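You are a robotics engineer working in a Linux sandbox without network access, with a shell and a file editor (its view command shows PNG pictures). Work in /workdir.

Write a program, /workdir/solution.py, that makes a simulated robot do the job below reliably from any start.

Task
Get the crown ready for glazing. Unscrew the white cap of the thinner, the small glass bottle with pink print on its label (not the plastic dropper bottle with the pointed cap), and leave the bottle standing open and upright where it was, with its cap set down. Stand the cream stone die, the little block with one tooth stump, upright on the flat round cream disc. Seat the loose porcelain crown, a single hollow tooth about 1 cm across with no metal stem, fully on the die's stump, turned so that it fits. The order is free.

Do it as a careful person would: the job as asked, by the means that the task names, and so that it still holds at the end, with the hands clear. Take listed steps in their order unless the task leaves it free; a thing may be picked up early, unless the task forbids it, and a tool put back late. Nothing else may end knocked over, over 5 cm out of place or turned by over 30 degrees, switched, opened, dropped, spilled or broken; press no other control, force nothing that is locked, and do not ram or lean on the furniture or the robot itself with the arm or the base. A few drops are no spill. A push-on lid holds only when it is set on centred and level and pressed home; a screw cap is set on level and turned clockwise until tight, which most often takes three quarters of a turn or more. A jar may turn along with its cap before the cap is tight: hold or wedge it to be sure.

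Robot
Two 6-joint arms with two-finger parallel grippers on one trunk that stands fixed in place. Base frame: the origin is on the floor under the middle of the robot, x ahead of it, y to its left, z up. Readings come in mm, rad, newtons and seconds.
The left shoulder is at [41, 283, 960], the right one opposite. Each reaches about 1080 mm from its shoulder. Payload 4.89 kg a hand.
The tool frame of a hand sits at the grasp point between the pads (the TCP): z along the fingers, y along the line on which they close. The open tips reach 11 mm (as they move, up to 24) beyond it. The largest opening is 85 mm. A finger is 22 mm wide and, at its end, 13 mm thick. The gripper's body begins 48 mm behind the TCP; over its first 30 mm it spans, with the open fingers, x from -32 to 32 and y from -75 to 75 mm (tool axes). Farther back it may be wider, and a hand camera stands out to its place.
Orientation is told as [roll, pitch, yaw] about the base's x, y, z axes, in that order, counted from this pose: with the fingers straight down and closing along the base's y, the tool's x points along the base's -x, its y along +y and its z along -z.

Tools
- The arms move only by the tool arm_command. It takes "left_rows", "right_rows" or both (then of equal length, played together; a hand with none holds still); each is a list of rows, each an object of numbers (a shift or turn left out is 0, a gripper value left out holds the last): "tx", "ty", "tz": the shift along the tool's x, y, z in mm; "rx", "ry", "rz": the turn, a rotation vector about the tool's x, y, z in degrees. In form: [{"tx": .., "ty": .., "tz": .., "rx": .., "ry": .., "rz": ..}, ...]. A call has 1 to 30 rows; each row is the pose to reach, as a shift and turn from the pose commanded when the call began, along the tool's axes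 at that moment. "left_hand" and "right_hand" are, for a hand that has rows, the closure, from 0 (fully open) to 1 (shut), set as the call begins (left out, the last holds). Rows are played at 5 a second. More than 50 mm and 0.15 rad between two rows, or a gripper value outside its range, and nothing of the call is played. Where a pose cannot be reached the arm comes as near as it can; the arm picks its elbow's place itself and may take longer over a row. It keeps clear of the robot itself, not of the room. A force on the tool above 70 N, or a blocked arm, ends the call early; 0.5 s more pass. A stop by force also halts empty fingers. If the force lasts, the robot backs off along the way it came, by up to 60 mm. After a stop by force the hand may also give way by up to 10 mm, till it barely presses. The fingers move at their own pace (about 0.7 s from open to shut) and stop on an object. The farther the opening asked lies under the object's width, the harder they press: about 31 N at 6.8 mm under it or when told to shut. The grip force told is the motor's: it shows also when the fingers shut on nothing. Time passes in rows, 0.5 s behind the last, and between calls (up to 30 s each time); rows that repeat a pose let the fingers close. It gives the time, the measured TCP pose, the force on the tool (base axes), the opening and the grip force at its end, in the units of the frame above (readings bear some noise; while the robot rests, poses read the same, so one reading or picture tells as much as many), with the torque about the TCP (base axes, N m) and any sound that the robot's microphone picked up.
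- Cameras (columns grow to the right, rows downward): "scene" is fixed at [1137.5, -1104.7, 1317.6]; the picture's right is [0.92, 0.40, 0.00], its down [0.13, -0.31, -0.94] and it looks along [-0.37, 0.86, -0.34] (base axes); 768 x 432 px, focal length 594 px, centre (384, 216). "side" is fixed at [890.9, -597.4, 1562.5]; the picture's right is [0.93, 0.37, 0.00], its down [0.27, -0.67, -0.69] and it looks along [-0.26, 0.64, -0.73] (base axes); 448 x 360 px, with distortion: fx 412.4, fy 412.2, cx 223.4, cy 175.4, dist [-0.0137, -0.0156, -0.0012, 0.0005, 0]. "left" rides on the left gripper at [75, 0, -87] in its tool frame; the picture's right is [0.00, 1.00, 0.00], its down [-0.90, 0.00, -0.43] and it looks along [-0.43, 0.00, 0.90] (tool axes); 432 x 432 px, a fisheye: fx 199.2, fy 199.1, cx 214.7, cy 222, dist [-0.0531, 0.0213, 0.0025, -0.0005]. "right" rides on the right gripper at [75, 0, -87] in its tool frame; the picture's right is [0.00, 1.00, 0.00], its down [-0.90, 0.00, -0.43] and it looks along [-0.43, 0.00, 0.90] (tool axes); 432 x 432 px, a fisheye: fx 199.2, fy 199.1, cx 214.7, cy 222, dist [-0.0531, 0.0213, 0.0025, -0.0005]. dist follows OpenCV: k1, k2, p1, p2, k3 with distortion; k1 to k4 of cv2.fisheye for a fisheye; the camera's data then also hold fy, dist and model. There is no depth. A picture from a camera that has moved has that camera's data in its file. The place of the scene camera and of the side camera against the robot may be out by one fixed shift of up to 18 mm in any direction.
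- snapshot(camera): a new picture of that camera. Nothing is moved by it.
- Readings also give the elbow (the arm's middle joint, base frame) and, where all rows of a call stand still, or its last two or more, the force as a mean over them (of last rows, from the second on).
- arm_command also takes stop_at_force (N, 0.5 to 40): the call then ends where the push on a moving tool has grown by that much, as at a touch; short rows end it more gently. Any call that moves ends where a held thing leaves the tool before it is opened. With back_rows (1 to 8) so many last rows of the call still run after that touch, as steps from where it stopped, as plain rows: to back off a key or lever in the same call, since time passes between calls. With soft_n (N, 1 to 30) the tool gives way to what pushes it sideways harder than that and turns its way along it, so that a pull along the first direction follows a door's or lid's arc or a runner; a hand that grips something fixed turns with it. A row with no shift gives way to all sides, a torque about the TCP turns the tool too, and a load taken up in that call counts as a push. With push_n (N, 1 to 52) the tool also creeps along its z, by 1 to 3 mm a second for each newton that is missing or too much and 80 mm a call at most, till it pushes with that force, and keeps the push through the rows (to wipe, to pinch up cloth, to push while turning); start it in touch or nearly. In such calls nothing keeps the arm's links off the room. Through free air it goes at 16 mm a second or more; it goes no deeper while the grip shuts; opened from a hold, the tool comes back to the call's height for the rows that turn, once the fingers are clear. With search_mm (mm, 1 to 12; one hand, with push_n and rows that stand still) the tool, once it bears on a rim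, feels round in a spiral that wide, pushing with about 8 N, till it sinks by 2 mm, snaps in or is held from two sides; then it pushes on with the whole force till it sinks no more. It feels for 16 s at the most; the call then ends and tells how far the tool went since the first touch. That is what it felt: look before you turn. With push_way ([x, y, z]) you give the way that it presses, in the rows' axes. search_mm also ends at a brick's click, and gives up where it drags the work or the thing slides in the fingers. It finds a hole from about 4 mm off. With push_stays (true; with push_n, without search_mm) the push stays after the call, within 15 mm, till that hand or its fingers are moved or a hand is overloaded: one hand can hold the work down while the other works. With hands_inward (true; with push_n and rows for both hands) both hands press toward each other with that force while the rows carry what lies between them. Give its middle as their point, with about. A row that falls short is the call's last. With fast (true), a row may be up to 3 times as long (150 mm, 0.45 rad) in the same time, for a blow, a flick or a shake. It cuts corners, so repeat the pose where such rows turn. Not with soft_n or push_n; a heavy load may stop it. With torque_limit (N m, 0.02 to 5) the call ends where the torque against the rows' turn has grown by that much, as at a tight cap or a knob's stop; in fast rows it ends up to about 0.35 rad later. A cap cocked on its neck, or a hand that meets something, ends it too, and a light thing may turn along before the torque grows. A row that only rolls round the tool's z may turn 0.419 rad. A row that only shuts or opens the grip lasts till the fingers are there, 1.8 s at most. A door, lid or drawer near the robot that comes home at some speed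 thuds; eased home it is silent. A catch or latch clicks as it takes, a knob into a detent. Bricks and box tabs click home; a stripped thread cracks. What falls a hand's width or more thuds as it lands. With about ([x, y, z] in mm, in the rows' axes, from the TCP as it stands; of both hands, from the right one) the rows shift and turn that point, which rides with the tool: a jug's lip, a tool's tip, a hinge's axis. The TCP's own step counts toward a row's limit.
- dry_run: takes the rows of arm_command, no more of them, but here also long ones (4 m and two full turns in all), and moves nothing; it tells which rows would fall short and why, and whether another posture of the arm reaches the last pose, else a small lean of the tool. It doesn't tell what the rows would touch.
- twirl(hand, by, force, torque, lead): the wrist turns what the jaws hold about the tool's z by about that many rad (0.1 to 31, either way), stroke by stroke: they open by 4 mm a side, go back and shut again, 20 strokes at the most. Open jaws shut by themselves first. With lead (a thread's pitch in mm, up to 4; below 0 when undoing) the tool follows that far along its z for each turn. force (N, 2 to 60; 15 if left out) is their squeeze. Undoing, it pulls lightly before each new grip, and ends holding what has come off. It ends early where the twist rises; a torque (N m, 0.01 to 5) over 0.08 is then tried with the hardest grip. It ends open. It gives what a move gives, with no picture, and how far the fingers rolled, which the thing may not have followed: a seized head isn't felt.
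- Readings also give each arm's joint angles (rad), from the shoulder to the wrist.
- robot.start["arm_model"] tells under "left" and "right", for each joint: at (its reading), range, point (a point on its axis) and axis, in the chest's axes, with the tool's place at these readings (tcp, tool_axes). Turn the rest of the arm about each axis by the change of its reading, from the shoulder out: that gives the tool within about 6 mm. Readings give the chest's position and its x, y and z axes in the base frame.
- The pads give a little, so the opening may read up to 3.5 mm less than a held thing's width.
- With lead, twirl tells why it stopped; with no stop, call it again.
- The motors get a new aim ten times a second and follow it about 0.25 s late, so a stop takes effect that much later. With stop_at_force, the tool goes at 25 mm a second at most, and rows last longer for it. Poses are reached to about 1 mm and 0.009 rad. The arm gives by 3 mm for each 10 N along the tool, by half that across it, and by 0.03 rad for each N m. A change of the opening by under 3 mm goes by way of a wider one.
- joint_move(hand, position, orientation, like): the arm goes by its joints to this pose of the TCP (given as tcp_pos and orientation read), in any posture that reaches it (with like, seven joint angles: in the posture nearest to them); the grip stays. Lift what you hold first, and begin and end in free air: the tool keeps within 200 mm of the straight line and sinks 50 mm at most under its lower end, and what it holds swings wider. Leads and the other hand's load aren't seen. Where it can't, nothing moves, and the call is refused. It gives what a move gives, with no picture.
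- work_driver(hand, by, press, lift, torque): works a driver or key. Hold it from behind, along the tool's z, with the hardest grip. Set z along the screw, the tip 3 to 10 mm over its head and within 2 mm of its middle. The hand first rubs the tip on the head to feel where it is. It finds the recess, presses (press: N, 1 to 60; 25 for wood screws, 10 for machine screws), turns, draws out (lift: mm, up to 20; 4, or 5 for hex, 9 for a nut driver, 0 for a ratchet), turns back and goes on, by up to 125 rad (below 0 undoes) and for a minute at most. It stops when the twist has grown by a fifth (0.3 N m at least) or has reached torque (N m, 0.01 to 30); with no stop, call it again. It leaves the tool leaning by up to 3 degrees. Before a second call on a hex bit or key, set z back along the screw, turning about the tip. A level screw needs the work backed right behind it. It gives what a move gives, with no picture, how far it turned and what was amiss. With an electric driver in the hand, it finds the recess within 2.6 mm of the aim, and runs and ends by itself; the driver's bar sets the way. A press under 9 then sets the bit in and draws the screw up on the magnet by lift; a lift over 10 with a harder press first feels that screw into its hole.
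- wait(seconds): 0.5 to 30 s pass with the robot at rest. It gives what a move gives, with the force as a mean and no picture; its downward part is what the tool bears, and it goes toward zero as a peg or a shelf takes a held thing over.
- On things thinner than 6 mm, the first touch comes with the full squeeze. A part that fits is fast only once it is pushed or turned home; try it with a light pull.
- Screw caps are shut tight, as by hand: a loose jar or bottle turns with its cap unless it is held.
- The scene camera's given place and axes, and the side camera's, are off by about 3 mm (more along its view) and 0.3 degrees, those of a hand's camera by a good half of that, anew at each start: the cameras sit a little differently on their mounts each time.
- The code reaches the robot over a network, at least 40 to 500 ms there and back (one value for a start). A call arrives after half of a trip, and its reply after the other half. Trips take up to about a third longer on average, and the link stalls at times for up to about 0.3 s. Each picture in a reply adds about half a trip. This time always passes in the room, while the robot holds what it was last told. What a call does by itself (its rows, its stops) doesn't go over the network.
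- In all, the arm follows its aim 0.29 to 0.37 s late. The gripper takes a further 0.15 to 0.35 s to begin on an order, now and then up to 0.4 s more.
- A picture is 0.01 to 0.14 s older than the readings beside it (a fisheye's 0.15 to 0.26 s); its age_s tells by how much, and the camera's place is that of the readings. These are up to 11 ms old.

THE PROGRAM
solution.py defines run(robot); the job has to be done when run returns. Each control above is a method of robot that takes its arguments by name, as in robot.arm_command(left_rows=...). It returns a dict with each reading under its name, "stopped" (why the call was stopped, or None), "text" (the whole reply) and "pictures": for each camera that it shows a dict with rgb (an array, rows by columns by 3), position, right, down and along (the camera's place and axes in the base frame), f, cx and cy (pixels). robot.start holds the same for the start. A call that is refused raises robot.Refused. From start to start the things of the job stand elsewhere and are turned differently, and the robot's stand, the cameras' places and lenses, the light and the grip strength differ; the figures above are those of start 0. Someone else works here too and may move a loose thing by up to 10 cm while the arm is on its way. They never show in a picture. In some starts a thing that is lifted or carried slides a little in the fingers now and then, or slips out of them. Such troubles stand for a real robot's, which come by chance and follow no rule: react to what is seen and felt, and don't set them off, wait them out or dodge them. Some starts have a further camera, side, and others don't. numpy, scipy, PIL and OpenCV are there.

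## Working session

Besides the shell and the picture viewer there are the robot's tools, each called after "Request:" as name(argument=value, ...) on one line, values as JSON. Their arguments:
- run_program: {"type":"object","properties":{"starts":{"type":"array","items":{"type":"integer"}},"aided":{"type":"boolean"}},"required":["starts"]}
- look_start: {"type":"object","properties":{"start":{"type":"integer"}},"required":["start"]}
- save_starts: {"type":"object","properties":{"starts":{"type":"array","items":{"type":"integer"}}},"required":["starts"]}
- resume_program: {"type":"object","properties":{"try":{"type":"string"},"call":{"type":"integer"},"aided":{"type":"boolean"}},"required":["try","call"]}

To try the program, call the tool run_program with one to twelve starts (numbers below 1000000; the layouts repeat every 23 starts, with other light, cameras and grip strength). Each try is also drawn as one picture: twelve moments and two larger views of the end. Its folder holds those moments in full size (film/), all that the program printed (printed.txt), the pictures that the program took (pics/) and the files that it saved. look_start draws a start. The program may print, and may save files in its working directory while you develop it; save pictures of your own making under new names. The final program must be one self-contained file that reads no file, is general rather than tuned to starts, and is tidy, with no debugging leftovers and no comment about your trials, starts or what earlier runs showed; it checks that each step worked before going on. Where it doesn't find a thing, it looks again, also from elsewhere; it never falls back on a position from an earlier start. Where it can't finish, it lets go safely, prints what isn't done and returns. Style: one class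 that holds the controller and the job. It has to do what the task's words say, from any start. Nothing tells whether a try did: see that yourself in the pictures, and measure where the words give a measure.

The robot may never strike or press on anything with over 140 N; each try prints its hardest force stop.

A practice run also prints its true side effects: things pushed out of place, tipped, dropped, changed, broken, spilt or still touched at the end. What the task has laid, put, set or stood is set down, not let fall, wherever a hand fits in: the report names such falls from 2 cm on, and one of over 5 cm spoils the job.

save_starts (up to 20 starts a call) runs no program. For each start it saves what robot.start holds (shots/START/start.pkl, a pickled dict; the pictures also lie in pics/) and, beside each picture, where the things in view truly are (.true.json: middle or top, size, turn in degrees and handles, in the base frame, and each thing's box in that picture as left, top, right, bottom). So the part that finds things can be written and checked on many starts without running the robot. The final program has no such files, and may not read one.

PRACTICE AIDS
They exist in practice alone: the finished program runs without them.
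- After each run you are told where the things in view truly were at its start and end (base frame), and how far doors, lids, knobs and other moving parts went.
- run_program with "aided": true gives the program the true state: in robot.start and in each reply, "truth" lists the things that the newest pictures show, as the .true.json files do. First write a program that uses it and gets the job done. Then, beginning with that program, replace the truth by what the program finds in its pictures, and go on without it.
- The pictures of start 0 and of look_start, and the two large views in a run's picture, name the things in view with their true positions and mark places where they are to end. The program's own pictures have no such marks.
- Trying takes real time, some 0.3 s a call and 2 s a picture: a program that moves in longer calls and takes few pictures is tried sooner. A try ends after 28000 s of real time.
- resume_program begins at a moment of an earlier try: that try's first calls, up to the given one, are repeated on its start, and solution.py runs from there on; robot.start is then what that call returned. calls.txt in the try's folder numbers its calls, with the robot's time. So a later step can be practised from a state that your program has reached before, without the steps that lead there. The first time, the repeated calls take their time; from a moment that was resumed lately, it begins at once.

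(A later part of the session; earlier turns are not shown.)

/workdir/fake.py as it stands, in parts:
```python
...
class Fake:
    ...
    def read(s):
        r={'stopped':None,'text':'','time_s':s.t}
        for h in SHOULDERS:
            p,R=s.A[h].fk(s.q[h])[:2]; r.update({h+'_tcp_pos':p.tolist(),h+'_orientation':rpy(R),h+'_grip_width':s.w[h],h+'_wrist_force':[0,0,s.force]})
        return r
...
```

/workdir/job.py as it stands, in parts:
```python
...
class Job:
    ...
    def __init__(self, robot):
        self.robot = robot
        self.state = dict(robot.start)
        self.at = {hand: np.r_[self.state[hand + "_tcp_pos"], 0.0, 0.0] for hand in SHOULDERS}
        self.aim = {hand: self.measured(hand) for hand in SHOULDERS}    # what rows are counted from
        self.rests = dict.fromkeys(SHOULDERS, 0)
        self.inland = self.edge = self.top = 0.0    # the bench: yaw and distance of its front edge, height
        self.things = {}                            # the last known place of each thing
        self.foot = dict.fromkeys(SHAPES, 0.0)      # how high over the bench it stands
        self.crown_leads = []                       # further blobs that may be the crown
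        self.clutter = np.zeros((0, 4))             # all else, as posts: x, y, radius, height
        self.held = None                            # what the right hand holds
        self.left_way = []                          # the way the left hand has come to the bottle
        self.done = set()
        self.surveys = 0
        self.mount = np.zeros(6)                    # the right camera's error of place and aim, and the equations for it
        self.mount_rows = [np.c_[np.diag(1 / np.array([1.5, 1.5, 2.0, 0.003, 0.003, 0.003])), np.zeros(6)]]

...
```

```bash
cd /workdir && sed -n 330,700p job.py
```

```text
        local = (points - picture["position"]) @ picture["frame"].T
        aside = np.linalg.norm(local[..., :2], axis=-1, keepdims=True) + 1e-9
        angle = np.arctan2(aside, local[..., 2:])
        flat = local[..., :2] / aside * angle * np.polyval([*picture["dist"][::-1], 1], angle ** 2)
        return (flat * [picture["f"], picture["fy"]] + [picture["cx"], picture["cy"]]).astype(np.float32)

    @staticmethod
    def rays(picture, pixels):
        flat = (pixels - [picture["cx"], picture["cy"]]) / [picture["f"], picture["fy"]]
        angle = bent = np.linalg.norm(flat, axis=-1, keepdims=True) + 1e-9
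        for _ in range(8):
            angle = bent / np.polyval([*picture["dist"][::-1], 1], angle ** 2)
        local = np.concatenate([flat * np.sin(angle) / bent, np.cos(angle)], axis=-1)
        return local @ np.array([picture["right"], picture["down"], picture["along"]])

    def from_above(self, picture, grid, height, layer="light"):
        """The picture laid on a level grid of places, and where on it the view is free."""
        points = np.dstack([grid, np.full(grid.shape[:2], self.top + height)])
        pixels, offset = self.pixels(picture, points), points - picture["position"]
        steep = np.linalg.norm(offset[..., :2], axis=-1) < -1.7 * offset[..., 2]
        return (cv2.remap(picture[layer], pixels, None, cv2.INTER_CUBIC).clip(0),
                cv2.remap(picture["free"], pixels, None, cv2.INTER_NEAREST) * steep)

    @staticmethod
    def wood(rgb):
        hsv = cv2.cvtColor(cv2.GaussianBlur(rgb, (3, 3), 0), cv2.COLOR_RGB2HSV)
        return cv2.inRange(hsv, (5, 110, 60), (19, 255, 255))

    def find_edge(self, pictures):
        """Fit the line, and roughly the height, of the bench's wooden front edge to two pictures."""
        borders = []
        for picture in pictures:
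            wood = self.wood(picture["rgb"])
            soft = cv2.GaussianBlur(wood.astype(np.float32), (0, 0), 1.5)
            rim = wood > cv2.erode(wood, None)
            inward = np.stack([cv2.Sobel(soft, -1, 1, 0)[rim], cv2.Sobel(soft, -1, 0, 1)[rim]], axis=1)
            inward /= np.linalg.norm(inward, axis=1, keepdims=True) + 1e-6
            pixels = np.argwhere(rim)[:, ::-1]
            rays = np.array([self.rays(picture, pixels + shift) for shift in (0, inward[:, ::-1] * [-1, 1], -inward)])
            rays = rays[:, rays[0, :, 2] < -0.5]
            here, onward, outward = rays[..., :2] / -rays[..., 2:]
            normal = (onward - here)[:, ::-1] * [-1, 1]
            normal *= np.sign(((outward - here) * normal).sum(axis=1, keepdims=True))
            normal /= np.linalg.norm(normal, axis=1, keepdims=True) + 1e-12
            borders.append((picture["position"], here, normal))
        best, bins = (0, 0, 0, 0), np.arange(150, 800, 3.0)
        for yaw in range(-90, 91):
            inland = self.heading(yaw)
            slopes = [(eye, here[normal @ inland > 0.9] @ inland) for eye, here, normal in borders]
            if min(len(slope) for _, slope in slopes) < 30:
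                continue
            for top in range(650, 900, 5):
                counts = [np.histogram(eye[:2] @ inland + slope * (eye[2] - top), bins)[0] for eye, slope in slopes]
                votes = np.prod([np.convolve(count, [1, 1, 1], "same") for count in counts], axis=0)
                best = max(best, (votes.max(), yaw, bins[votes.argmax()] + 1.5, top))
        _, self.inland, self.edge, self.top = best
        return best[0] > 2000

    def rim(self, kind):
        """Points round a thing's outline, in its own axes."""
        if kind == "die":
            loop = np.r_[DIE_OUTLINE, DIE_OUTLINE[:1]]
            run = np.r_[0, np.linalg.norm(np.diff(loop, axis=0), axis=1).cumsum()]
            even = np.linspace(0, run[-1], 72, endpoint=False)
            return np.stack([np.interp(even, run, side) for side in loop.T], axis=1)
        ring = self.heading(np.arange(0, 360, 10))
        power = 3 if kind == "crown" else 2
        return SHAPES[kind]["radius"] * ring / np.linalg.norm(ring, power, axis=1, keepdims=True)

    def marks(self, kind, place, eye):
        """Where a thing's outline and grooves show from the eye: points round its middle, normals, groove flags."""
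        shape, floor = SHAPES[kind], self.top + self.foot[kind]
        offset = eye[:2] - place[:2]

        def shown(points, height):
            return offset + (points - offset) * (eye[2] - floor - shape["level"]) / (eye[2] - floor - height)

        rim = self.turned(self.rim(kind), place[2] if kind in ("die", "crown") else self.bearing(offset))
        normals = (np.roll(rim, -1, axis=0) - np.roll(rim, 1, axis=0))[:, ::-1] * [1, -1]
        normals /= np.linalg.norm(normals, axis=1, keepdims=True)
        points = np.array([shown(rim * scale, height) for height, scale in shape["layers"]])
        outward = (points * normals).sum(axis=-1)
        outermost = outward > outward.max(axis=0) - (0.3 if "bottle" in kind else 1e-6)
        points, normals = points[outermost], np.broadcast_to(normals, points.shape)[outermost]
        edges = len(points)
        if kind == "crown":
            yaws, radii = np.repeat(FISSURES, 5) + place[2], np.tile(np.linspace(1.4, 3.6, 5), 5)
            points = np.r_[points, shown(self.heading(yaws) * radii[:, None], 8.3)]
            normals = np.r_[normals, self.heading(yaws + 90)]
        return points, normals, np.arange(len(points)) >= edges

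    def match(self, picture, kind, guess, reach):
        """Fit a thing's shape to one picture near the guess. Gives its place, how well it fits,
        and by how much that beats every other way of turning it."""
        eye, level = picture["position"], self.foot[kind] + SHAPES[kind]["level"]
        cell = 0.6 * np.linalg.norm(eye - np.r_[guess[:2], self.top + level]) / picture["f"]
        yaws = guess[2] + (np.arange(0, 360, 6.0) if kind in ("die", "crown") else np.zeros(1))
        models = [(points * scale, normals, groove)
                  for points, normals, groove in (self.marks(kind, np.r_[guess[:2], yaw], eye) for yaw in yaws)
                  for scale in (0.955, 1, 1.045)]
        span = int(reach / cell) + 1
        half = int(max(np.abs(model[0]).max() for model in models) / cell) + span + 12
        line = np.arange(-half, half + 1) * cell
        light, free = self.from_above(picture, guess[:2] + np.dstack(np.meshgrid(line, line, indexing="ij")), level)
        light = np.log(light + 15)
        light = (cv2.GaussianBlur(light, (0, 0), 0.8) - cv2.GaussianBlur(light, (0, 0), 8)) * free

        def strength(inner, middle, outer, groove):
            return np.where(groove, 2 * (inner + outer - 2 * middle), np.maximum(inner - outer, 0.7 * (outer - inner)))

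        windows = np.lib.stride_tricks.sliding_window_view(light, (2 * span + 1,) * 2)
        scores = np.array([
            np.tanh(strength(*(windows[tuple(np.round(points / cell + out * normals).astype(int).T + half - span)]
                               for out in (-2.5, 0, 2.5)), groove[:, None, None]) / 0.3).mean(axis=0)
            for points, normals, groove in models]).reshape(len(yaws), 3, 2 * span + 1, -1)
        turn, size, row, column = np.unravel_index(scores.argmax(), scores.shape)
        place = np.r_[guess[:2] + (np.array([row, column]) - span) * cell, yaws[turn]]
        swell = 0.035 * (size - 1) * SHAPES[kind]["radius"]
        steps = np.arange(-5, 5.1, 0.5)
        for _ in range(4):
            points, normals, groove = self.marks(kind, place, eye)
            centres = (points + place[:2] - guess[:2] + normals * swell * ~groove[:, None]) / cell + half
            probes = [centres[:, None] + normals[:, None] * (steps + side * (1.5 + groove[:, None]))[..., None]
                      for side in (-1, 0, 1)]
            profile = strength(*(cv2.remap(light, probe[..., ::-1].astype(np.float32), None, cv2.INTER_LINEAR)
                                 for probe in probes), groove[:, None]).clip(1e-6)
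            best = (profile * np.exp(-steps ** 2 / 18)).argmax(axis=1)
            peak = profile[np.arange(len(best)), best]
            crest = (profile - 0.6 * peak[:, None]).clip(0) * (np.abs(steps - steps[best, None]) <= 3)
            miss = crest @ steps / crest.sum(axis=1)
            weight = np.tanh(peak / 0.2) / np.hypot(1, miss / 1.2)
            slopes = np.c_[normals, np.radians(points[:, 0] * normals[:, 1] - points[:, 1] * normals[:, 0]), ~groove]
            change = np.linalg.lstsq(np.r_[slopes * weight[:, None], np.diag([0.01, 0.01, 0.01, 0.7])],
                                     np.r_[miss * cell * weight, 0, 0, 0, -0.7 * swell], rcond=None)[0]
            place, swell = place + change[:3], swell + change[3]
        rivals = scores[np.abs(self.wrap(yaws - yaws[turn])) > 30]
        lead = scores.max() - rivals.max() if rivals.size else SURE_LEAD
        return place, scores.max() + 2 * lead - SHAPES[kind].get("doubt", 0), lead

    def lever(self, picture, kind, place):
        """How a measured place shifts with each of the six errors of the camera's mount."""
        ray = np.r_[place[:2], self.top + self.foot[kind] + SHAPES[kind]["level"]] - picture["position"]
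        moves = np.r_[picture["frame"], np.cross(picture["frame"], ray)].T
        return moves[:2] - np.outer(ray[:2] / ray[2], moves[2])

    def combine(self, kind, sightings, noise):
        """Merge the sightings of one thing, and learn the camera's mount from how they differ.
        Gives None if they do not agree."""
        places = np.array([place for _, place in sightings])
        table = np.array([np.c_[self.lever(picture, kind, place), -place[:2]] for picture, place in sightings])
        rows = self.mount_rows + [(table - table.mean(axis=0)).reshape(-1, 7) / noise]
        stack = np.concatenate(rows)
        mount = np.linalg.lstsq(stack[:, :6], stack[:, 6], rcond=None)[0]
        points = places[:, :2] + table[..., :6] @ mount
        turns = self.wrap(places[:, 2] - places[0, 2]) * (kind in ("die", "crown"))
        if np.linalg.norm(points - points.mean(axis=0), axis=1).max() > 4 * noise or np.ptp(turns) > 14:
            return None
        self.mount_rows, self.mount = rows, mount
        return np.r_[points.mean(axis=0), self.wrap(places[0, 2] + turns.mean())]

    @staticmethod
    def kernel(radius, hole=-1.0):
        line = np.arange(-int(radius), int(radius) + 1)
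        distance = np.hypot(line, line[:, None])
        return ((distance <= radius) & (distance > hole)).astype(np.uint8)

    def blobs(self, pictures, kind, count):
        """Places where several pictures show something bright of this thing's size, best first."""
        height, inner, outer = SHAPES[kind]["blob"]
        cell = 1.0 if kind == "crown" else 2.0
        stations = [self.along(picture["position"]) for picture in pictures]
        grid = self.spot(*np.meshgrid(np.arange(min(stations) - 150, max(stations) + 150, cell),
                                      np.arange(-30, WORK_DEPTH + outer, cell)))
        total, views = 0, 0.5
        for picture in pictures:
            light, free = self.from_above(picture, grid, self.foot[kind] + height)
            light = cv2.GaussianBlur(np.log(light + 15), (0, 0), 1)
            ground = cv2.morphologyEx(light, cv2.MORPH_OPEN, self.kernel(outer / cell))
            rise = (light - ground) * free
            score = cv2.erode(rise, self.kernel(inner / cell))
            if kind == "crown":     # it is cream and lies alone; a shade tab has a stem beside it
                rgb = self.from_above(picture, grid, height, "rgb")[0] + 15.0
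                cream = cv2.GaussianBlur(np.log(rgb[..., 0] / rgb[..., 2]), (0, 0), 2.5)
                score *= 1 + 3 * (cream - cv2.blur(cream, (31, 31))).clip(-0.1, 0.1)
                score = (score - cv2.dilate(rise, self.kernel(21, 12))).clip(-0.1)
            free = cv2.erode(free.astype(np.uint8), self.kernel(outer / cell))
            total = total + free * cv2.dilate(np.tanh(score), self.kernel(3 / cell))
            views = views + free * np.tanh(np.log(275) - ground)     # nothing stands out against the lamp's glare
        score, found = cv2.GaussianBlur(total / views, (0, 0), 1.5), []
        for other, place in self.things.items():
            score[np.linalg.norm(grid - place[:2], axis=-1) < SHAPES[other]["radius"] + 3] = -1
        for _ in range(count):
            best = grid.reshape(-1, 2)[score.argmax()]
            found.append(np.r_[best, 0.0])
            score[np.linalg.norm(grid - best, axis=-1) < 1.5 * outer] = -1
        return found

    def pinkness(self, picture, place):
        """The share of pink in what the picture shows of a bottle's label at this place."""
        across = self.heading(self.bearing(place[:2] - picture["position"][:2]) + 90)
        points = np.array([[np.r_[place[:2] + side * across, self.top + height] for side in range(-9, 10, 2)]
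                           for height in range(10, 52, 2)])
        red, green, blue = cv2.remap(picture["rgb"], self.pixels(picture, points), None, cv2.INTER_LINEAR).T + 5.0
        tint = np.log(red / green) - np.percentile(np.log(red / green), 20)
        return np.mean((tint > 0.15) & (blue > 0.85 * green))

    def recognise(self, pictures, kind):
        """The place of the blob that fits the thing's shape best, or None."""
        best_score, best = GOOD_FIT + 0.1, None
        for guess in self.blobs(pictures, kind, 8):
            near = sorted(pictures, key=lambda picture: np.linalg.norm(picture["position"][:2] - guess[:2]))[:4]
            fits = [(picture, *self.match(picture, kind, guess, 9)) for picture in near]
            fits = sorted(fits, key=lambda fit: -fit[2])[:2]
            places = [place[:2] + self.lever(picture, kind, place) @ self.mount for picture, place, _, _ in fits]
            score = (fits[0][2] + fits[1][2]) / 2
            pink = kind != "bottle" or max(self.pinkness(picture, place) for picture, place, _, _ in fits) > 0.04
            if score > best_score and pink and np.linalg.norm(places[0] - places[1]) < 10:
                best_score, best = score, np.r_[np.mean(places, axis=0), max(fits, key=lambda fit: fit[3])[1][2]]
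        return best

    def map_clutter(self, pictures):
        """Bound the height of all else: a point is empty if some picture shows bare bench through it."""
        grid = self.spot(*np.meshgrid(np.arange(-100, 1300, 10.0), np.arange(15, 450, 10.0)))
        heights = np.full(grid.shape[:2], 160.0)
        for height in (100, 70, 45, 28, 14, 3):
            for picture in pictures:
                rgb, free = self.from_above(picture, grid, height, "rgb")
                bright, dim = rgb.max(axis=2), rgb.min(axis=2)
                limit = min(2 * np.median(bright[free > 0]), 170)
                bare = (free > 0) & (bright < limit) & (bright - dim < 0.3 * bright + 6)
                heights[bare] = np.minimum(heights[bare], height)
        for kind, place in self.things.items():
            heights[np.linalg.norm(grid - place[:2], axis=-1) < SHAPES[kind]["radius"] + 20] = 0
        self.clutter = np.dstack([grid, np.full_like(heights, 6), heights])[heights > 3]

    # ------------------------------------------------------------------ finding things

    def stations(self):
        """Poses over the bench's edge from which the right hand's camera overlooks the work, from right to left."""
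        inland, height = [(30, 150), (-20, 130), (0, 190)][self.surveys % 3]
        span = [along for along in range(0, 1200, 10)
                if self.stretch(self.spot(along, inland)) < 865 and self.spot(along, inland)[1] < 170]
        poses = []
        for index, along in enumerate(np.linspace(span[-1] + CAMERA[0], span[0] - CAMERA[0], 8 + self.surveys % 2)):
            side = 1 if index < 3 else -1
            place = self.spot(along - side * CAMERA[0], inland)
            poses.append(np.r_[place, self.top + height, self.inland + 90 * side, 0])
        return poses

    def touch_bench(self, pictures):
        """Measure the bench's height with the finger tips, at a free stretch of its wooden edge."""
        here = self.along(self.at["right"])
        grid = self.spot(*np.meshgrid(here + np.arange(-40, 341, 4.0), [-13.0]))
        wood = np.max([self.from_above(dict(picture, wood=self.wood(picture["rgb"])), grid, 0, "wood")[0][0] > 127
                       for picture in pictures[-3:]], axis=0)
        place = grid[0, 10 + np.convolve(wood, np.ones(21), "valid").argmax()]
        self.move("right", self.pose(place, 60, self.at["right"][3], 0), right_hand=1)
        if not self.feel("right", self.pose(place, -50, self.at["right"][3], 0), step=4):
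            raise RuntimeError("the bench was not felt where it was seen")
        self.top = self.state["right_tcp_pos"][2] - TIP
        self.move("right", self.raised(self.at["right"], CRUISE), right_hand=1 - NARROW / 85)

    def survey(self):
        """Overlook the bench and note where the things are that have yet to be handled."""
        stations, pictures = self.stations(), []
        if self.surveys:
            self.travel("right", stations[0])
        for station in stations:
            self.move("right", station)
            pictures.append(self.look())
        if not self.surveys:
            self.touch_bench(pictures)
        self.surveys += 1
        thinner = "cap" if "bottle" in self.done else "bottle"
        kinds = [kind for kind in ("die", "disc", thinner, "crown") if kind not in self.done]
        self.things = {kind: place for kind, place in self.things.items() if kind not in kinds}
        for kind in kinds:
            if kind == "crown":
                place, *self.crown_leads = self.blobs(pictures, kind, 3)
            else:
                place = self.recognise(pictures, kind)
            if place is not None:
                self.things[kind] = place
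        self.map_clutter(pictures)

    def viewpoints(self, kind, place):
        """Close poses that look down on a thing from all sides: the three best spread first, then spares."""
        tips = 22 if self.held else self.foot[kind] + self.standing(kind) + 9
        level = self.top + self.foot[kind] + SHAPES[kind]["level"]
        styles = {"crown": [(32, 13)], "die": [(26, 8)], "bottle": [(20, 25)]}.get(kind, [])
        styles += [(10, 8), (28, 22), (32, 35), (20, 45), (35, 52)]     # the hand's tilt and the slant of the view
        if self.held:
            styles = [(self.at["right"][4], slant) for slant in (8, 0, 16, 30, 42)]
        options = []
        for yaw in range(-135, 196, 15):
            for rank, (tilt, slant) in enumerate(styles):
                pose = np.r_[0.0, 0.0, 0.0, yaw, tilt]
                centres, radii = self.body(pose, self.state["right_grip_width"])
                eye = self.axes(pose) @ CAMERA
                pose[2] = self.top + tips - (centres[:, 2] - radii).min()
                back = (pose[2] + eye[2] - level) * np.tan(np.radians(slant))
                pose[:2] = place[:2] - back * self.heading(yaw) - eye[:2]
                room = self.room("right", [pose])
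                if self.reaches("right", pose) and self.in_bounds(pose) and room > 2.6:
                    options.append((pose, 0.2 * rank + (12 - room) / 12))
                    break
        if len(options) < 3:
            return [pose for pose, _ in options]
        best = min(itertools.combinations(options, 3), key=lambda three: (
            np.linalg.norm(sum(self.heading(pose[3]) for pose, _ in three)) + sum(cost for _, cost in three)
            + (three[2][0][3] - three[0][0][3]) / 150))
        poses = [pose for pose, _ in best]
        if abs(poses[2][3] - self.at["right"][3]) < abs(poses[0][3] - self.at["right"][3]):
            poses.reverse()
        for _ in range(3):
            merits = [min(abs(spare[3] - pose[3]) for pose in poses) - 40 * cost for spare, cost in options]
            poses.append(options[np.argmax(merits)][0])
        return poses

    def inspect(self, kind, guess):
        """Measure a thing from close by; None if it is not at the guess, or does not keep still."""
        sightings, misses = [], 0
        for pose in self.viewpoints(kind, guess):
            if not self.try_travel("right", pose):
                continue
            picture = self.look()
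            place, fit, lead = self.match(picture, kind, guess, 14)
            if fit < GOOD_FIT or lead < SURE_LEAD:
                misses += 2 if fit < GOOD_FIT else 1
                if misses >= 4 + len(sightings):
                    break
                continue
            sightings.append((picture, place))
            for three in itertools.combinations(sightings[:-1], 2):
                found = self.combine(kind, [*three, sightings[-1]], 0.2 if kind in ("die", "crown") else 0.5)
                if found is not None:
                    return found
        return None

    def locate(self, kind):
        """Measure a thing where it was last seen; if it is not there, overlook the bench again."""
        for attempt in range(4):
            for guess in [self.things.get(kind)] + (self.crown_leads if kind == "crown" and attempt else []):
                place = None if guess is None else self.inspect(kind, guess)
                if place is not None:
                    self.things[kind] = place
                    return place
            if attempt < 3:
                self.survey()
        raise RuntimeError(f"the {kind} was not found")

    def glance(self, kind, place):
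        """Where one look from here shows the thing near the place, or None."""
        picture = self.look()
        seen, fit, lead = self.match(picture, kind, place, 12)
        if fit < GOOD_FIT or lead < SURE_LEAD:
            return None
        return np.r_[seen[:2] + self.lever(picture, kind, seen) @ self.mount, seen[2]]

    def sight(self, kind):
        """Look for a thing at its last place, from up to three sides. Gives where it shows, or None."""
        place = self.things.get(kind)
        poses = [] if place is None else self.viewpoints(kind, place)
        poses.sort(key=lambda pose: abs(pose[3] - self.at["right"][3]))
        for _ in itertools.islice((pose for pose in poses if self.try_travel("right", pose)), 3):
            seen = self.glance(kind, place)
            if seen is not None:
                return seen
        return None

    def confirm(self, kind, within=0.0):
```

```bash
cd /workdir && sed -n 700,1090p job.py
```

```text
    def confirm(self, kind, within=0.0):
        """Check with a look that a thing has stayed where it was. If it has not, a free hand seeks it."""
        if self.held and not self.viewpoints(kind, self.things[kind]):
            return self.things[kind]
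        seen = self.sight(kind)
        if seen is None and self.held:
            raise RuntimeError(f"the {kind} is no longer seen where it was")
        if seen is None:
            return self.locate(kind)
        shift = seen - self.things[kind]
        if max(np.linalg.norm(shift[:2]), abs(self.wrap(shift[2]))) > within:
            self.things[kind] = seen
        return self.things[kind]

    def lookout(self, place, aside=-30):
        """A pose at the bench's edge from which the right hand watches this place."""
        return np.r_[self.spot(self.along(place) + aside, 35), self.top + 130, self.inland + 90, 0]

    def stands(self, kind):
        """Draw back to the bench's edge and see from there whether a thing stands at its place."""
        place = self.things[kind]
        return any(self.try_travel("right", self.lookout(place, aside)) and self.glance(kind, place) is not None
                   for aside in (-30, -130, 70))

    # ------------------------------------------------------------------ handling

    def tips(self):
        """The middle of the right finger tips, with its height counted from the bench."""
        place, turn = self.measured("right")
        return place + TIP * turn[:, 2] - [0, 0, self.top]

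    def upright_poses(self, place, height, yaws, tilt, opening, apart_from):
        """The free poses in reach, at these yaws, with the tips' lower corner at this height; each with its room."""
        poses = [self.pose(place, height + 11 * np.sin(np.radians(tilt)), yaw + whole, tilt)
                 for yaw in self.wrap(np.array(yaws)) for whole in (0, 360)]
        options = [(pose, self.room("right", [self.raised(pose, by) for by in (0, 15, 30)], opening, apart_from))
                   for pose in poses if self.reaches("right", pose)]
        return [(pose, room) for pose, room in options if room > 2]

    @staticmethod
    def best(options, lack):
        """The option whose first entry, its merit, is greatest."""
        if not options:
            raise RuntimeError(lack)
        return max(options, key=lambda option: option[0])

    def pick(self, kind, pose, opening, width):
        """Grip a thing of this width and lift it. Gives where the finger tips were as they shut."""
        above = self.raised(pose, self.standing(kind) + (4 if kind == "crown" else 0.5))
        self.travel("right", above)
        if opening != NARROW:
            self.grip("right", opening)
        self.settle("right")
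        if self.feel("right", pose, step=3):
            raise RuntimeError(f"the fingers met something on their way to the {kind}")
        self.held = kind
        if abs(self.grip("right", 0) - width) > 0.1 * width + 1:
            self.release(opening, above)
            raise RuntimeError(f"the {kind} was not where the fingers shut")
        tips = self.tips()
        self.move("right", self.raised(pose, 20), step=15)
        return tips

    def standing(self, kind):
        """A thing's height as it is now."""
        return SEATED_TOP if kind == "die" and "crown" in self.done else SHAPES[kind]["height"]

    def release(self, opening, above):
        self.grip("right", opening)
        self.held = None
        self.move("right", above, step=15)

    def set_down(self):
        """Stand what the right hand holds on a bare stretch of bench nearby; failing that, right below it."""
        kind, (_, _, _, yaw, tilt) = self.held, self.at["right"]
        radius, options = SHAPES[kind]["radius"], []
        known = [(*place[:2], SHAPES[other]["radius"]) for other, place in self.things.items()]
        posts = np.r_[self.clutter[:, :3], known]
        for along, inland in itertools.product(self.along(self.tips()) + np.arange(-120, 121, 30), range(50, 190, 30)):
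            place = self.spot(along, inland)
            if (np.linalg.norm(posts[:, :2] - place, axis=1) - posts[:, 2]).min() > radius + 40:
                cost = np.linalg.norm(place - self.tips()[:2]) / 10 + max(self.stretch(place) - 810, 0) / 3
                poses = self.upright_poses(place, 0, [yaw, self.inland], tilt, 2 * radius + 15, ())
                options += [(cost - 5 * room + abs(pose[3] - yaw) / 10, pose) for pose, room in poses]
        options.sort(key=lambda option: option[0])
        for _, pose in options[:8]:
            if self.try_travel("right", self.raised(pose, 16)):
                break
        if not self.feel("right", self.raised(self.at["right"], -self.tips()[2] - 5)):
            raise RuntimeError(f"the {kind} did not meet the bench")
        self.things[kind], self.foot[kind] = np.r_[self.tips()[:2], 0.0], 0.0
        self.release(max(NARROW, 2 * radius + 5), self.raised(self.at["right"], self.standing(kind) + 8))

    def feel_top(self, kind, place, high, low):
        """The height at which the shut finger tips, let down from high to low, meet a thing at this place."""
        here, options = self.at["right"][3], []
        for tilt, yaw in itertools.product((0, 10, 20, 30), here + np.arange(-180, 180, 30)):
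            middle = place[:2] + (9 if tilt else 0) * self.heading(yaw)     # leaning tips touch with their lower corner
            options += [(room - tilt / 2 - abs(pose[3] - here) / 30, pose)
                        for pose, room in self.upright_poses(middle, high, [yaw], tilt, 0, [kind])]
        _, pose = self.best(options, f"the top of the {kind} cannot be reached")
        self.travel("right", pose)
        self.grip("right", 0)
        self.feel("right", self.raised(pose, low - high), step=1.0)
        height = high + self.measured("right")[0][2] - pose[2]
        self.move("right", pose, step=15)
        self.grip("right", NARROW)
        return height

    def check_crown(self):
        """Feel whether the crown's top is as high as when it is fully seated."""
        top = self.foot["die"] + SEATED_TOP
        if abs(self.feel_top("die", self.stump(), top + 3.5, top - 5) - top) > 1.5:
            self.done.remove("crown")
            raise RuntimeError("the crown is not felt at its seated height")

    def let_go(self):
        """After a trouble: put down what is still held, and take both hands clear of the work."""
        self.take_reading("right")
        if self.held:
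            self.grip("right", 0)
        if self.has_slipped():
            self.things[self.held], self.held = np.r_[self.tips()[:2], 0.0], None
        if not self.held and self.state["right_grip_width"] > 5:
            self.grip("right", max(NARROW, min(self.state["right_grip_width"] + 8, 60)))
        rise = 25 if self.left_way else CRUISE - TIP - self.tips()[2]
        if rise > 0:
            self.move("right", self.raised(self.at["right"], rise), step=15)
        self.free_left()
        if self.held:
            self.set_down()
        self.grip("right", NARROW)

    # ------------------------------------------------------------------ the job

    def prepare(self):
        """Put the left hand aside, find the bench and overlook it."""
        self.move("left", LEFT_REST)
        if not self.find_edge([self.robot.start["pictures"][hand] for hand in SHOULDERS]):
            self.move("right", RIGHT_REST)
            if not self.find_edge([self.look(hand) for hand in SHOULDERS]):
                raise RuntimeError("the bench's edge was not found")
        self.survey()

    def stump(self):
        die = self.things["die"]
        return die[:2] + self.turned(STUMP, die[2])

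    def seating_poses(self, turn, tilt):
        """Poses that hold the crown seated, if it was gripped at this turn from its own yaw."""
        return self.upright_poses(self.stump(), self.foot["die"] + STUMP_FOOT + CROWN_GRIP,
                                  [self.things["die"][2] + turn], tilt, 20, ["die", "crown"])

    def crown_grasps(self):
        """The ways to grip the crown so that it can be seated: merit, pose, and turn from the crown's yaw."""
        crown = self.things["crown"]
        return [(min(room, seat_room) - tilt / 3 - (abs(pose[3] - 25) + abs(seat[3] - 25)) / 150, pose, turn)
                for tilt in (0, 10, 20) for turn in (0, 90, 180, 270)
                for pose, room in self.upright_poses(crown, CROWN_GRIP, [crown[2] + turn], tilt, NARROW, ["crown"])
                for seat, seat_room in self.seating_poses(turn, tilt)]

    def die_grasps(self):
        """The ways to grip the die: merit, pose, width, turn from the die's yaw, and offset from its middle."""
        die = self.things["die"]
        return [(room - tilt / 3 - abs(pose[3] - self.at["right"][3]) / 90 - width / 4, pose, width, turn + flip,
                 self.turned(middle, -turn - flip))
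                for tilt, (middle, turn, width), flip in itertools.product(range(0, 41, 10), DIE_GRIPS, (0, 180))
                for pose, room in self.upright_poses(die[:2] + self.turned(middle, die[2]), DIE_GRIP,
                                                     [die[2] + turn + flip], tilt, width + 18, ["die"])]

    def seat_crown(self):
        """Turn the crown to match the die and press it on the stump. An awkwardly placed die is shifted first."""
        die, crown = self.locate("die"), self.locate("crown")
        if "die" not in self.done and (self.stretch(die) > 915 or not self.crown_grasps()):
            _, pose, width, _, _ = self.best(self.die_grasps(), "the die cannot be gripped")
            self.pick("die", pose, width + 18, width)
            self.set_down()
            self.locate("die")
        _, pose, turn = self.best(self.crown_grasps(), "the crown cannot be brought to the stump")
        tips = self.pick("crown", pose, NARROW, CROWN_WIDTH)
        ahead = (crown - tips)[:2] @ self.heading(pose[3])      # where the crown lies along the pads
        lift = self.top + tips[2] - (pose[2] + TIP * self.axes(pose)[2, 2])
        self.confirm("die", within=4)
        options = [(room, seat) for seat, room in self.seating_poses(turn, pose[4])]
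        _, seat = self.best(options, "the stump cannot be reached")
        seat = seat + np.r_[-ahead * self.heading(seat[3]), lift, 0, 0]
        self.travel("right", self.raised(seat, 11))
        self.settle("right")
        snapped = self.insert(seat)
        self.things.pop("crown")
        self.done.add("crown")
        self.release(20, self.raised(seat, 12))
        self.grip("right", NARROW)
        if not snapped:
            self.check_crown()

    def insert(self, seat):
        """Lower the crown until it is home; True if it snapped in. Where it stops short, try again a little aside."""
        nudges = [(0, 0), (1.8, 0), (-1.8, 0), (0, 1.6), (0, -1.6), (3.6, 0), (-3.6, 0),
                  (1.8, 1.6), (-1.8, -1.6), (1.8, -1.6), (-1.8, 1.6), (5.4, 0), (-5.4, 0)]
        for nudge in self.turned(np.array(nudges), seat[3]):
            goal = seat + np.r_[nudge, 0, 0, 0]
            self.move("right", np.r_[goal[:2], self.at["right"][2:]])
            if not self.feel("right", self.raised(goal, -5), force=4, step=0.7):
                raise RuntimeError("the crown did not meet the stump")
            snapped = "snap" in self.state["text"]
            if not snapped and self.at["right"][2] < seat[2] + 4.5:
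                down = (-self.axes(seat)[2]).tolist()
                snapped = "snap" in self.call("arm_command", right_rows=[{}] * 8, push_n=10, push_way=down)["text"]
                self.take_reading("right")
            if snapped or abs(self.at["right"][2] - seat[2]) < 1:
                return snapped
            self.move("right", self.raised(goal, max(11, self.at["right"][2] - seat[2] + 3)), step=10)
        raise RuntimeError("the crown did not slide onto the stump")

    def stand_die(self):
        """Carry the die to the disc; then see that the disc is under it and feel that the crown is still on."""
        self.confirm("disc")
        self.confirm("die")
        options = [(merit + max(room for _, room in places) / 2, pose, width, turn, middle)
                   for merit, pose, width, turn, middle in self.die_grasps()
                   if (places := self.die_poses(middle, pose[4], width + 18))]
        _, pose, width, turn, middle = self.best(options, "the die cannot be brought to the disc")
        self.pick("die", pose, width + 18, width)
        disc = self.confirm("disc")
        options = [(room - abs(goal[3] - self.at["right"][3]) / 40, goal)
                   for goal, room in self.die_poses(middle, pose[4], width + 18)]
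        _, goal = self.best(options, "the disc cannot be reached")
        self.travel("right", self.raised(goal, 14))
        self.settle("right")
        if not self.feel("right", self.raised(goal, -7)):
            raise RuntimeError("the die did not come to stand on the disc")
        self.release(width + 18, self.raised(goal, self.standing("die") + 6))
        self.grip("right", NARROW)
        self.things["die"], self.foot["die"] = np.r_[disc[:2], self.wrap(goal[3] - turn)], SHAPES["disc"]["height"]
        if not self.stands("disc"):
            self.foot["die"] = 0.0
            raise RuntimeError("the disc is not seen under the die")
        self.done |= {"die", "disc"}
        if "crown" in self.done:
            self.check_crown()

    def die_poses(self, middle, tilt, opening):
        """Poses that stand the die on the disc, if it is gripped this far from its middle."""
        disc, height = self.things["disc"][:2], SHAPES["disc"]["height"] + DIE_GRIP
        return [option for yaw in range(-180, 180, 20) for option in self.upright_poses(
            disc + self.turned(middle, yaw), height, [yaw], tilt, opening, ["die", "disc"])]

    def bottle_grips(self, place):
        """The left hand's pose on the bottle, and the tilt and yaws of the right hand's strokes on the cap."""
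        options = []
        for side, tilt in itertools.product(range(-120, -45, 10), (12, 18, 24, 30, 36)):
            hold = self.pose(place, 18, side, 50, beyond=16)
            room = self.room("left", [hold, self.pose(place, 18, side, 50, beyond=50)], 47, ["bottle"])
            yaws = [yaw for yaw in range(side + 145, side + 216, 5)
                    if self.reaches("right", self.pose(place, 75, yaw, tilt))]
            if len(yaws) > 4 and room > 2 and self.reaches("left", hold):
                options.append((len(yaws) + room / 2 - tilt / 4 - ((side + 82) / 16) ** 2, hold, tilt, np.array(yaws)))
        return self.best(options, "the hands cannot meet at the bottle")[1:]

    def hold_bottle(self):
        """Bring the left hand in from the side and hold the bottle on the bench. Gives the plan for the strokes."""
        place = self.locate("bottle")
        hold, tilt, yaws = self.bottle_grips(place)
        before = self.pose(place, 18, hold[3], hold[4], beyond=86)
        self.travel("right", self.lookout(place))
        along, depth = self.along(before), self.depth(before)
        for back, inland in ((340, 40), (300, 70), (400, 70), (260, 20)):
            way = [LEFT_REST, np.r_[self.spot(along - back, inland), self.top + 120, self.inland - 80, 30],
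                   np.r_[self.spot(along - 180, depth - 35), self.top + 95, self.inland - 110, 50], before]
            if self.room("left", self.spread(way, 20), 47) > 2 and self.can_follow("left", self.spread(way)):
                break
        else:
            raise RuntimeError("there is no free way for the left hand")
        self.left_way = way[:1]
        for corner in way[1:]:
            self.move("left", corner, left_hand=1 - 47 / 85)
            self.left_way.append(corner)
        seen = self.glance("bottle", place)
        if seen is None or np.linalg.norm((seen - place)[:2]) > 8:
            raise RuntimeError("the bottle is no longer where it was")
        self.move("left", self.pose(place, 18, hold[3], hold[4], beyond=45), step=20)
        self.settle("left")
        if self.feel("left", hold, force=4, step=5):
            raise RuntimeError("the left hand met something on its way to the bottle")
        self.settle("left")
        if abs(self.grip("left", 0) - BOTTLE_WIDTH) > 3:
            raise RuntimeError("the bottle was not where the fingers shut")
        self.play("left", [self.raised(hold, -2)] * 2)
        return place, tilt, yaws

    def free_left(self):
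        """Let go of the bottle and take the left hand back the way it came."""
        if self.left_way:
            self.grip("left", 47)
            self.move("left", self.left_way[-1], step=15)
            self.move("left", *self.left_way[::-1])
            self.left_way = []

    def unscrew(self, place, tilt, yaws):
        """Turn the cap stroke by stroke until a light pull lifts it off."""
        height = 53.3 + 11 * np.sin(np.radians(tilt))
        self.travel("right", self.pose(place, 76, yaws[0], tilt))
        self.settle("right")
        if self.feel("right", self.pose(place, height, yaws[0], tilt), force=4, step=3):
            raise RuntimeError("the fingers met something on their way to the cap")
        rise = CAP_PITCH * np.ptp(yaws) / 360
        for _ in range(int(900 / np.ptp(yaws))):
            if abs(self.grip("right", 0) - CAP_WIDTH) > 2.5:
                raise RuntimeError("the cap was not where the fingers shut")
            stroke = [self.pose(place, height + rise * (yaw - yaws[0]) / np.ptp(yaws), yaw, tilt) for yaw in yaws]
            if not self.play("right", stroke[1:] + [self.raised(stroke[-1], 2)] + [self.raised(stroke[-1], 4)] * 5):
                raise RuntimeError("a stroke on the cap was stopped")
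            if self.state["right_wrist_force"][2] > -2:
                if not self.feel("right", self.raised(stroke[-1], 24), force=5, step=2):
                    self.held = "cap"
                    self.things["open bottle"] = self.things.pop("bottle")
                    self.done.add("bottle")
                    return
            self.play("right", [stroke[-1]])
            self.grip("right", NARROW)
            height += 0.6 * rise
            self.play("right", [self.pose(place, height, yaw, tilt) for yaw in yaws[::-1]])
        raise RuntimeError("the cap did not come off")

    def open_thinner(self):
        self.unscrew(*self.hold_bottle())
        self.free_left()

    def fetch_cap(self):
        """Pick up a cap that has slipped. If it is felt on the bottle's neck, both hands must open the bottle anew."""
        mouth = SHAPES["open bottle"]["height"]
        if self.feel_top("open bottle", self.things["open bottle"], mouth + 16, mouth + 1.5) > mouth + 3.5:
            self.things["bottle"] = self.things.pop("open bottle")
            self.done.remove("bottle")
            raise RuntimeError("the cap has fallen back on the bottle")
        cap = self.locate("cap")
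        options = [(room - tilt / 3, pose) for tilt in (0, 15, 30)
                   for pose, room in self.upright_poses(cap, 2, range(-180, 180, 30), tilt, NARROW, ["cap"])]
        self.pick("cap", self.best(options, "the cap cannot be reached")[1], NARROW, CAP_WIDTH)

    def lay_cap(self):
        """Set the cap down beside the bottle, and see that it lies there."""
        if "bottle" not in self.done:
            return
        if not self.held:
            self.fetch_cap()
        self.set_down()
        if self.sight("cap") is None:
            raise RuntimeError("the cap is not seen where it was set down")
        self.done.add("cap")

    def check_bottle(self):
        if "bottle" in self.done and self.stands("open bottle"):
            self.done.add("open bottle")

    def attempt(self, step):
        """Run one step; after a trouble, say what it was and let go. True if the step went through."""
        for action in (step, self.let_go):
            try:
                action()
                return action is step
            except (RuntimeError, self.robot.Refused) as trouble:
                print(f"{action.__name__}: {trouble}")
        return False

    def work(self):
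        """Go through the steps, up to four times each, and tell what is left undone."""
        steps = {"crown": (self.seat_crown, "the crown is not seated on the die"),
                 "die": (self.stand_die, "the die does not stand on the disc"),
                 "bottle": (self.open_thinner, "the thinner is not open"),
                 "cap": (self.lay_cap, "its cap is not set down"),
                 "open bottle": (self.check_bottle, "the open bottle is not seen standing where it was")}
        tries = dict.fromkeys(steps, 4 if self.attempt(self.prepare) else 0)
        while pending := [kind for kind in steps if tries[kind] and kind not in self.done]:
            tries[pending[0]] -= 1
            self.attempt(steps[pending[0]][0])
        for kind, (_, lack) in steps.items():
            if kind not in self.done:
                print("Not done:", lack)


def run(robot):
    Job(robot).work()
```

```bash
cd /workdir && python - <<'E'
s=open('job.py').read()
s=s.replace("# the right camera's error of place and aim, and the equations for it","# the right camera's errors of place and aim, and their equations")
open('job.py','w').write(s)
E
awk 'length>120' job.py; cp job.py solution.py; python -c "import solution"
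```

```text
(no output)
```

Request:
run_program(starts=[207,208,209,210,211,212,213,214,215,216,217,218])

```text
start 207: the program ran to its end; ended at 577 s after 310 calls; force stops 0; side effects: none; picture: runs/030_start207/film.png
truly, at the start (base frame, mm): thinner bottle middle [813.0, -63.0, 792.0], turned -45.0 degrees; stone die middle [629.0, -91.0, 773.0], turned -129.0 degrees; flat firing disc middle [936.0, -176.0, 764.0], turned -27.0 degrees; lamp head middle [660.0, 151.0, 1257.0], turned to -0.0 degrees (shut 0.0, open 35.0); syringe cap middle [601.0, 268.0, 767.0], turned 137.0 degrees; glaze syringe middle [638.0, 233.0, 767.0], turned 137.0 degrees; ceramic-tipped tweezers leaf middle [652.0, 246.0, 767.0], turned to 4.5 degrees (shut 0.0, open 4.0); ceramic-tipped tweezers middle [658.0, 245.0, 761.0], turned -45.0 degrees; syringe plunger middle [695.0, 179.0, 767.0], slid to -0.0 (shut 0.0, open 45.0); porcelain crown middle [665.0, 71.0, 765.0], turned -45.0 degrees; lower lamp arm middle [530.0, 513.0, 1046.0], turned to -0.0 degrees (shut 0.0, open 25.0); shade tab middle [599.0, 347.0, 767.0], turned 6.0 degrees; shade tab middle [608.0, 349.0, 767.0], turned 6.0 degrees; shade tab middle [617.0, 351.0, 767.0], turned 6.0 degrees; shade guide middle [671.0, 332.0, 766.0], turned 6.0 degrees; shade tab middle [627.0, 349.0, 767.0], turned 6.0 degrees
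truly, at the end (base frame, mm): thinner bottle middle [815.0, -64.0, 792.0], turned -45.0 degrees; stone die middle [938.0, -175.0, 781.0], turned -153.0 degrees; flat firing disc middle [937.0, -176.0, 764.0], turned -27.0 degrees; lid middle [742.0, -55.0, 767.0], turned 14.0 degrees; shade tab middle [830.0, 38.0, 762.0], turned 33.0 degrees; lower lamp arm middle [530.0, 513.0, 1046.0], turned to -0.0 degrees (shut 0.0, open 25.0); shade tab middle [840.0, 55.0, 762.0], turned 55.0 degrees; blue spatula middle [918.0, -50.0, 762.0], turned 132.0 degrees; porcelain crown middle [948.0, -175.0, 791.0], turned -154.0 degrees; shade tab middle [748.0, 116.0, 762.0], turned 46.0 degrees; paper tissue middle [945.0, 38.0, 768.0]; blue spatula middle [964.0, 38.0, 771.0], turned 71.0 degrees; lamp swivel middle [553.0, 520.0, 813.0], turned to -0.0 degrees (shut 0.0, open 100.0); syringe plunger middle [695.0, 179.0, 767.0], slid to -0.0 (shut 0.0, open 45.0); paper tissue middle [974.0, 45.0, 769.0]; glass slab middle [969.0, 53.0, 763.0], turned -52.0 degrees
truly, parts that move: lamp head turns from 0 (shut) to 35 (open) degrees: -0 at the start, -0 to -0 on the way, -0 at the end; ceramic-tipped tweezers leaf turns from 0 (shut) to 4 (open) degrees: 4.5 at the start, 4.5 to 4.5 on the way, 4.5 at the end; syringe plunger slides from 0 (shut) to 45 (open) mm: -0 at the start, -0 to -0 on the way, -0 at the end; lower lamp arm turns from 0 (shut) to 25 (open) degrees: -0 at the start, -0 to -0 on the way, -0 at the end; lamp swivel turns from 0 (shut) to 100 (open) degrees: -0 at the start, -0 to -0 on the way, -0 at the end; powder jar lid turns from 0 (shut) to 170 (open) degrees: 128 at the start, 128 to 128 on the way, 128 at the end; locking tweezers leaf turns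 from 0 (shut) to 4 (open) degrees: 4.5 at the start, 4.5 to 4.5 on the way, 4.5 at the end; tweezers slide lock slides from 0 (shut) to 80 (open) mm: 0 at the start, 0 to 0 on the way, 0 at the end
seat_crown: the die is no longer seen where it was

start 208: the program ran to its end; ended at 376 s after 207 calls; force stops 0; side effects: none; picture: runs/030_start208/film.png
truly, at the start (base frame, mm): thinner bottle middle [884.0, -64.0, 792.0], turned -45.0 degrees; stone die middle [579.0, 86.0, 773.0], turned -41.0 degrees; flat firing disc middle [784.0, -159.0, 764.0], turned 37.0 degrees; lower lamp arm middle [601.0, 513.0, 1046.0], turned to -0.0 degrees (shut 0.0, open 25.0); syringe cap middle [672.0, 268.0, 767.0], turned 137.0 degrees; glaze syringe middle [709.0, 233.0, 767.0], turned 137.0 degrees; shade tab middle [670.0, 346.0, 767.0], turned 5.0 degrees; lamp head middle [730.0, 151.0, 1257.0], turned to -0.0 degrees (shut 0.0, open 35.0); ceramic-tipped tweezers leaf middle [723.0, 246.0, 767.0], turned to 4.5 degrees (shut 0.0, open 4.0); shade tab middle [679.0, 348.0, 767.0], turned 5.0 degrees; ceramic-tipped tweezers middle [729.0, 245.0, 761.0], turned -45.0 degrees; shade tab middle [688.0, 350.0, 767.0], turned 5.0 degrees; shade tab middle [698.0, 349.0, 767.0], turned 5.0 degrees; shade tab middle [716.0, 353.0, 767.0], turned 5.0 degrees; shade guide middle [742.0, 332.0, 766.0], turned 5.0 degrees; shade tab middle [726.0, 352.0, 767.0], turned 5.0 degrees
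truly, at the end (base frame, mm): thinner bottle middle [884.0, -65.0, 792.0], turned -45.0 degrees; stone die middle [783.0, -158.0, 781.0], turned -74.0 degrees; flat firing disc middle [784.0, -159.0, 764.0], turned 37.0 degrees; porcelain crown middle [784.0, -149.0, 791.0], turned -74.0 degrees; lid middle [788.0, -75.0, 767.0], turned -21.0 degrees; shade tab middle [901.0, 38.0, 762.0], turned 33.0 degrees; shade tab middle [911.0, 55.0, 762.0], turned 55.0 degrees; blue spatula middle [989.0, -51.0, 762.0], turned 132.0 degrees; shade tab middle [819.0, 116.0, 762.0], turned 46.0 degrees; lower lamp arm middle [601.0, 513.0, 1046.0], turned to -0.0 degrees (shut 0.0, open 25.0); paper tissue middle [1016.0, 38.0, 768.0]; blue spatula middle [1035.0, 37.0, 771.0], turned 71.0 degrees; syringe plunger middle [766.0, 179.0, 767.0], slid to -0.0 (shut 0.0, open 45.0); paper tissue middle [1045.0, 44.0, 769.0]; glass slab middle [1039.0, 52.0, 763.0], turned -52.0 degrees; stain brush middle [923.0, 185.0, 783.0], turned 31.0 degrees
truly, parts that move: lower lamp arm turns from 0 (shut) to 25 (open) degrees: -0 at the start, -0 to -0 on the way, -0 at the end; lamp head turns from 0 (shut) to 35 (open) degrees: -0 at the start, -0 to -0 on the way, -0 at the end; ceramic-tipped tweezers leaf turns from 0 (shut) to 4 (open) degrees: 4.5 at the start, 4.5 to 4.5 on the way, 4.5 at the end; lamp swivel turns from 0 (shut) to 100 (open) degrees: -0 at the start, -0 to -0 on the way, -0 at the end; powder jar lid turns from 0 (shut) to 170 (open) degrees: 128 at the start, 128 to 128 on the way, 128 at the end; locking tweezers leaf turns from 0 (shut) to 4 (open) degrees: 4.5 at the start, 4.5 to 4.5 on the way, 4.5 at the end; tweezers slide lock slides from 0 (shut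) to 80 (open) mm: 0 at the start, 0 to 0 on the way, 0 at the end; syringe plunger slides from 0 (shut) to 45 (open) mm: -0 at the start, -0 to -0 on the way, -0 at the end

start 209: the program ran to its end; ended at 557 s after 296 calls; force stops 0; side effects: none; picture: runs/030_start209/film.png
truly, at the start (base frame, mm): thinner bottle middle [884.0, 7.0, 792.0], turned -45.0 degrees; stone die middle [646.0, 228.0, 773.0], turned -177.0 degrees; flat firing disc middle [909.0, -129.0, 764.0], turned -66.0 degrees; lamp head middle [730.0, 221.0, 1257.0], turned to -0.0 degrees (shut 0.0, open 35.0); upper lamp arm middle [655.0, 439.0, 1281.0], turned to -0.0 degrees (shut 0.0, open 45.0); lower lamp arm middle [601.0, 584.0, 1046.0], turned to -0.0 degrees (shut 0.0, open 25.0); syringe cap middle [672.0, 338.0, 767.0], turned 137.0 degrees; glaze syringe middle [709.0, 303.0, 767.0], turned 137.0 degrees; ceramic-tipped tweezers leaf middle [723.0, 316.0, 767.0], turned to 4.5 degrees (shut 0.0, open 4.0); ceramic-tipped tweezers middle [729.0, 316.0, 761.0], turned -45.0 degrees; porcelain crown middle [735.0, 141.0, 765.0], turned -45.0 degrees; syringe plunger middle [766.0, 249.0, 767.0], slid to -0.0 (shut 0.0, open 45.0); shade guide middle [742.0, 402.0, 766.0], turned 5.0 degrees; lamp swivel middle [624.0, 590.0, 813.0], turned to -0.0 degrees (shut 0.0, open 100.0); shade tab middle [819.0, 187.0, 762.0], turned 46.0 degrees; thin glaze brush middle [827.0, 283.0, 762.0], turned -47.0 degrees
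truly, at the end (base frame, mm): thinner bottle middle [884.0, 7.0, 792.0], turned -46.0 degrees; stone die middle [910.0, -129.0, 781.0], turned 106.0 degrees; flat firing disc middle [909.0, -129.0, 764.0], turned -66.0 degrees; lid middle [767.0, -27.0, 767.0], turned -3.0 degrees; porcelain crown middle [908.0, -138.0, 791.0], turned 106.0 degrees; shade tab middle [901.0, 109.0, 762.0], turned 33.0 degrees; shade tab middle [911.0, 126.0, 762.0], turned 55.0 degrees; blue spatula middle [989.0, 20.0, 762.0], turned 132.0 degrees; shade tab middle [819.0, 187.0, 762.0], turned 46.0 degrees; paper tissue middle [1016.0, 109.0, 768.0]; blue spatula middle [1035.0, 108.0, 771.0], turned 71.0 degrees; syringe plunger middle [766.0, 249.0, 767.0], slid to -0.0 (shut 0.0, open 45.0); paper tissue middle [1045.0, 115.0, 769.0]; lower lamp arm middle [601.0, 584.0, 1046.0], turned to 0.0 degrees (shut 0.0, open 25.0); glass slab middle [1039.0, 123.0, 763.0], turned -52.0 degrees; stain brush middle [923.0, 255.0, 783.0], turned 31.0 degrees
truly, parts that move: lamp head turns from 0 (shut) to 35 (open) degrees: -0 at the start, -0 to -0 on the way, -0 at the end; upper lamp arm turns from 0 (shut) to 45 (open) degrees: -0 at the start, -0 to -0 on the way, -0 at the end; lower lamp arm turns from 0 (shut) to 25 (open) degrees: -0 at the start, -0 to -0 on the way, 0 at the end; ceramic-tipped tweezers leaf turns from 0 (shut) to 4 (open) degrees: 4.5 at the start, 4.5 to 4.5 on the way, 4.5 at the end; syringe plunger slides from 0 (shut) to 45 (open) mm: -0 at the start, -0 to -0 on the way, -0 at the end; lamp swivel turns from 0 (shut) to 100 (open) degrees: -0 at the start, -0 to -0 on the way, -0 at the end; locking tweezers leaf turns from 0 (shut) to 4 (open)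 degrees: 4.5 at the start, 4.5 to 4.5 on the way, 4.5 at the end; tweezers slide lock slides from 0 (shut) to 80 (open) mm: 0 at the start, 0 to 0 on the way, 0 at the end
seat_crown: the fingers met something on their way to the crown

start 210: the program ran to its end; ended at 407 s after 234 calls; force stops 0; side effects: none; picture: runs/030_start210/film.png
truly, at the start (base frame, mm): thinner bottle middle [884.0, 7.0, 792.0], turned -45.0 degrees; stone die middle [700.0, -16.0, 773.0], turned -178.0 degrees; flat firing disc middle [820.0, -101.0, 764.0], turned 8.0 degrees; syringe cap middle [672.0, 338.0, 767.0], turned 137.0 degrees; glaze syringe middle [709.0, 303.0, 767.0], turned 137.0 degrees; ceramic-tipped tweezers leaf middle [723.0, 316.0, 767.0], turned to 4.5 degrees (shut 0.0, open 4.0); ceramic-tipped tweezers middle [729.0, 316.0, 761.0], turned -45.0 degrees; syringe plunger middle [766.0, 249.0, 767.0], slid to -0.0 (shut 0.0, open 45.0); lamp head middle [730.0, 221.0, 1257.0], turned to -0.0 degrees (shut 0.0, open 35.0); shade tab middle [670.0, 417.0, 767.0], turned 5.0 degrees; shade tab middle [679.0, 419.0, 767.0], turned 5.0 degrees; porcelain crown middle [735.0, 141.0, 765.0], turned -45.0 degrees; shade tab middle [688.0, 421.0, 767.0], turned 5.0 degrees; shade tab middle [698.0, 420.0, 767.0], turned 5.0 degrees; shade guide middle [742.0, 402.0, 766.0], turned 5.0 degrees; shade tab middle [716.0, 424.0, 767.0], turned 5.0 degrees
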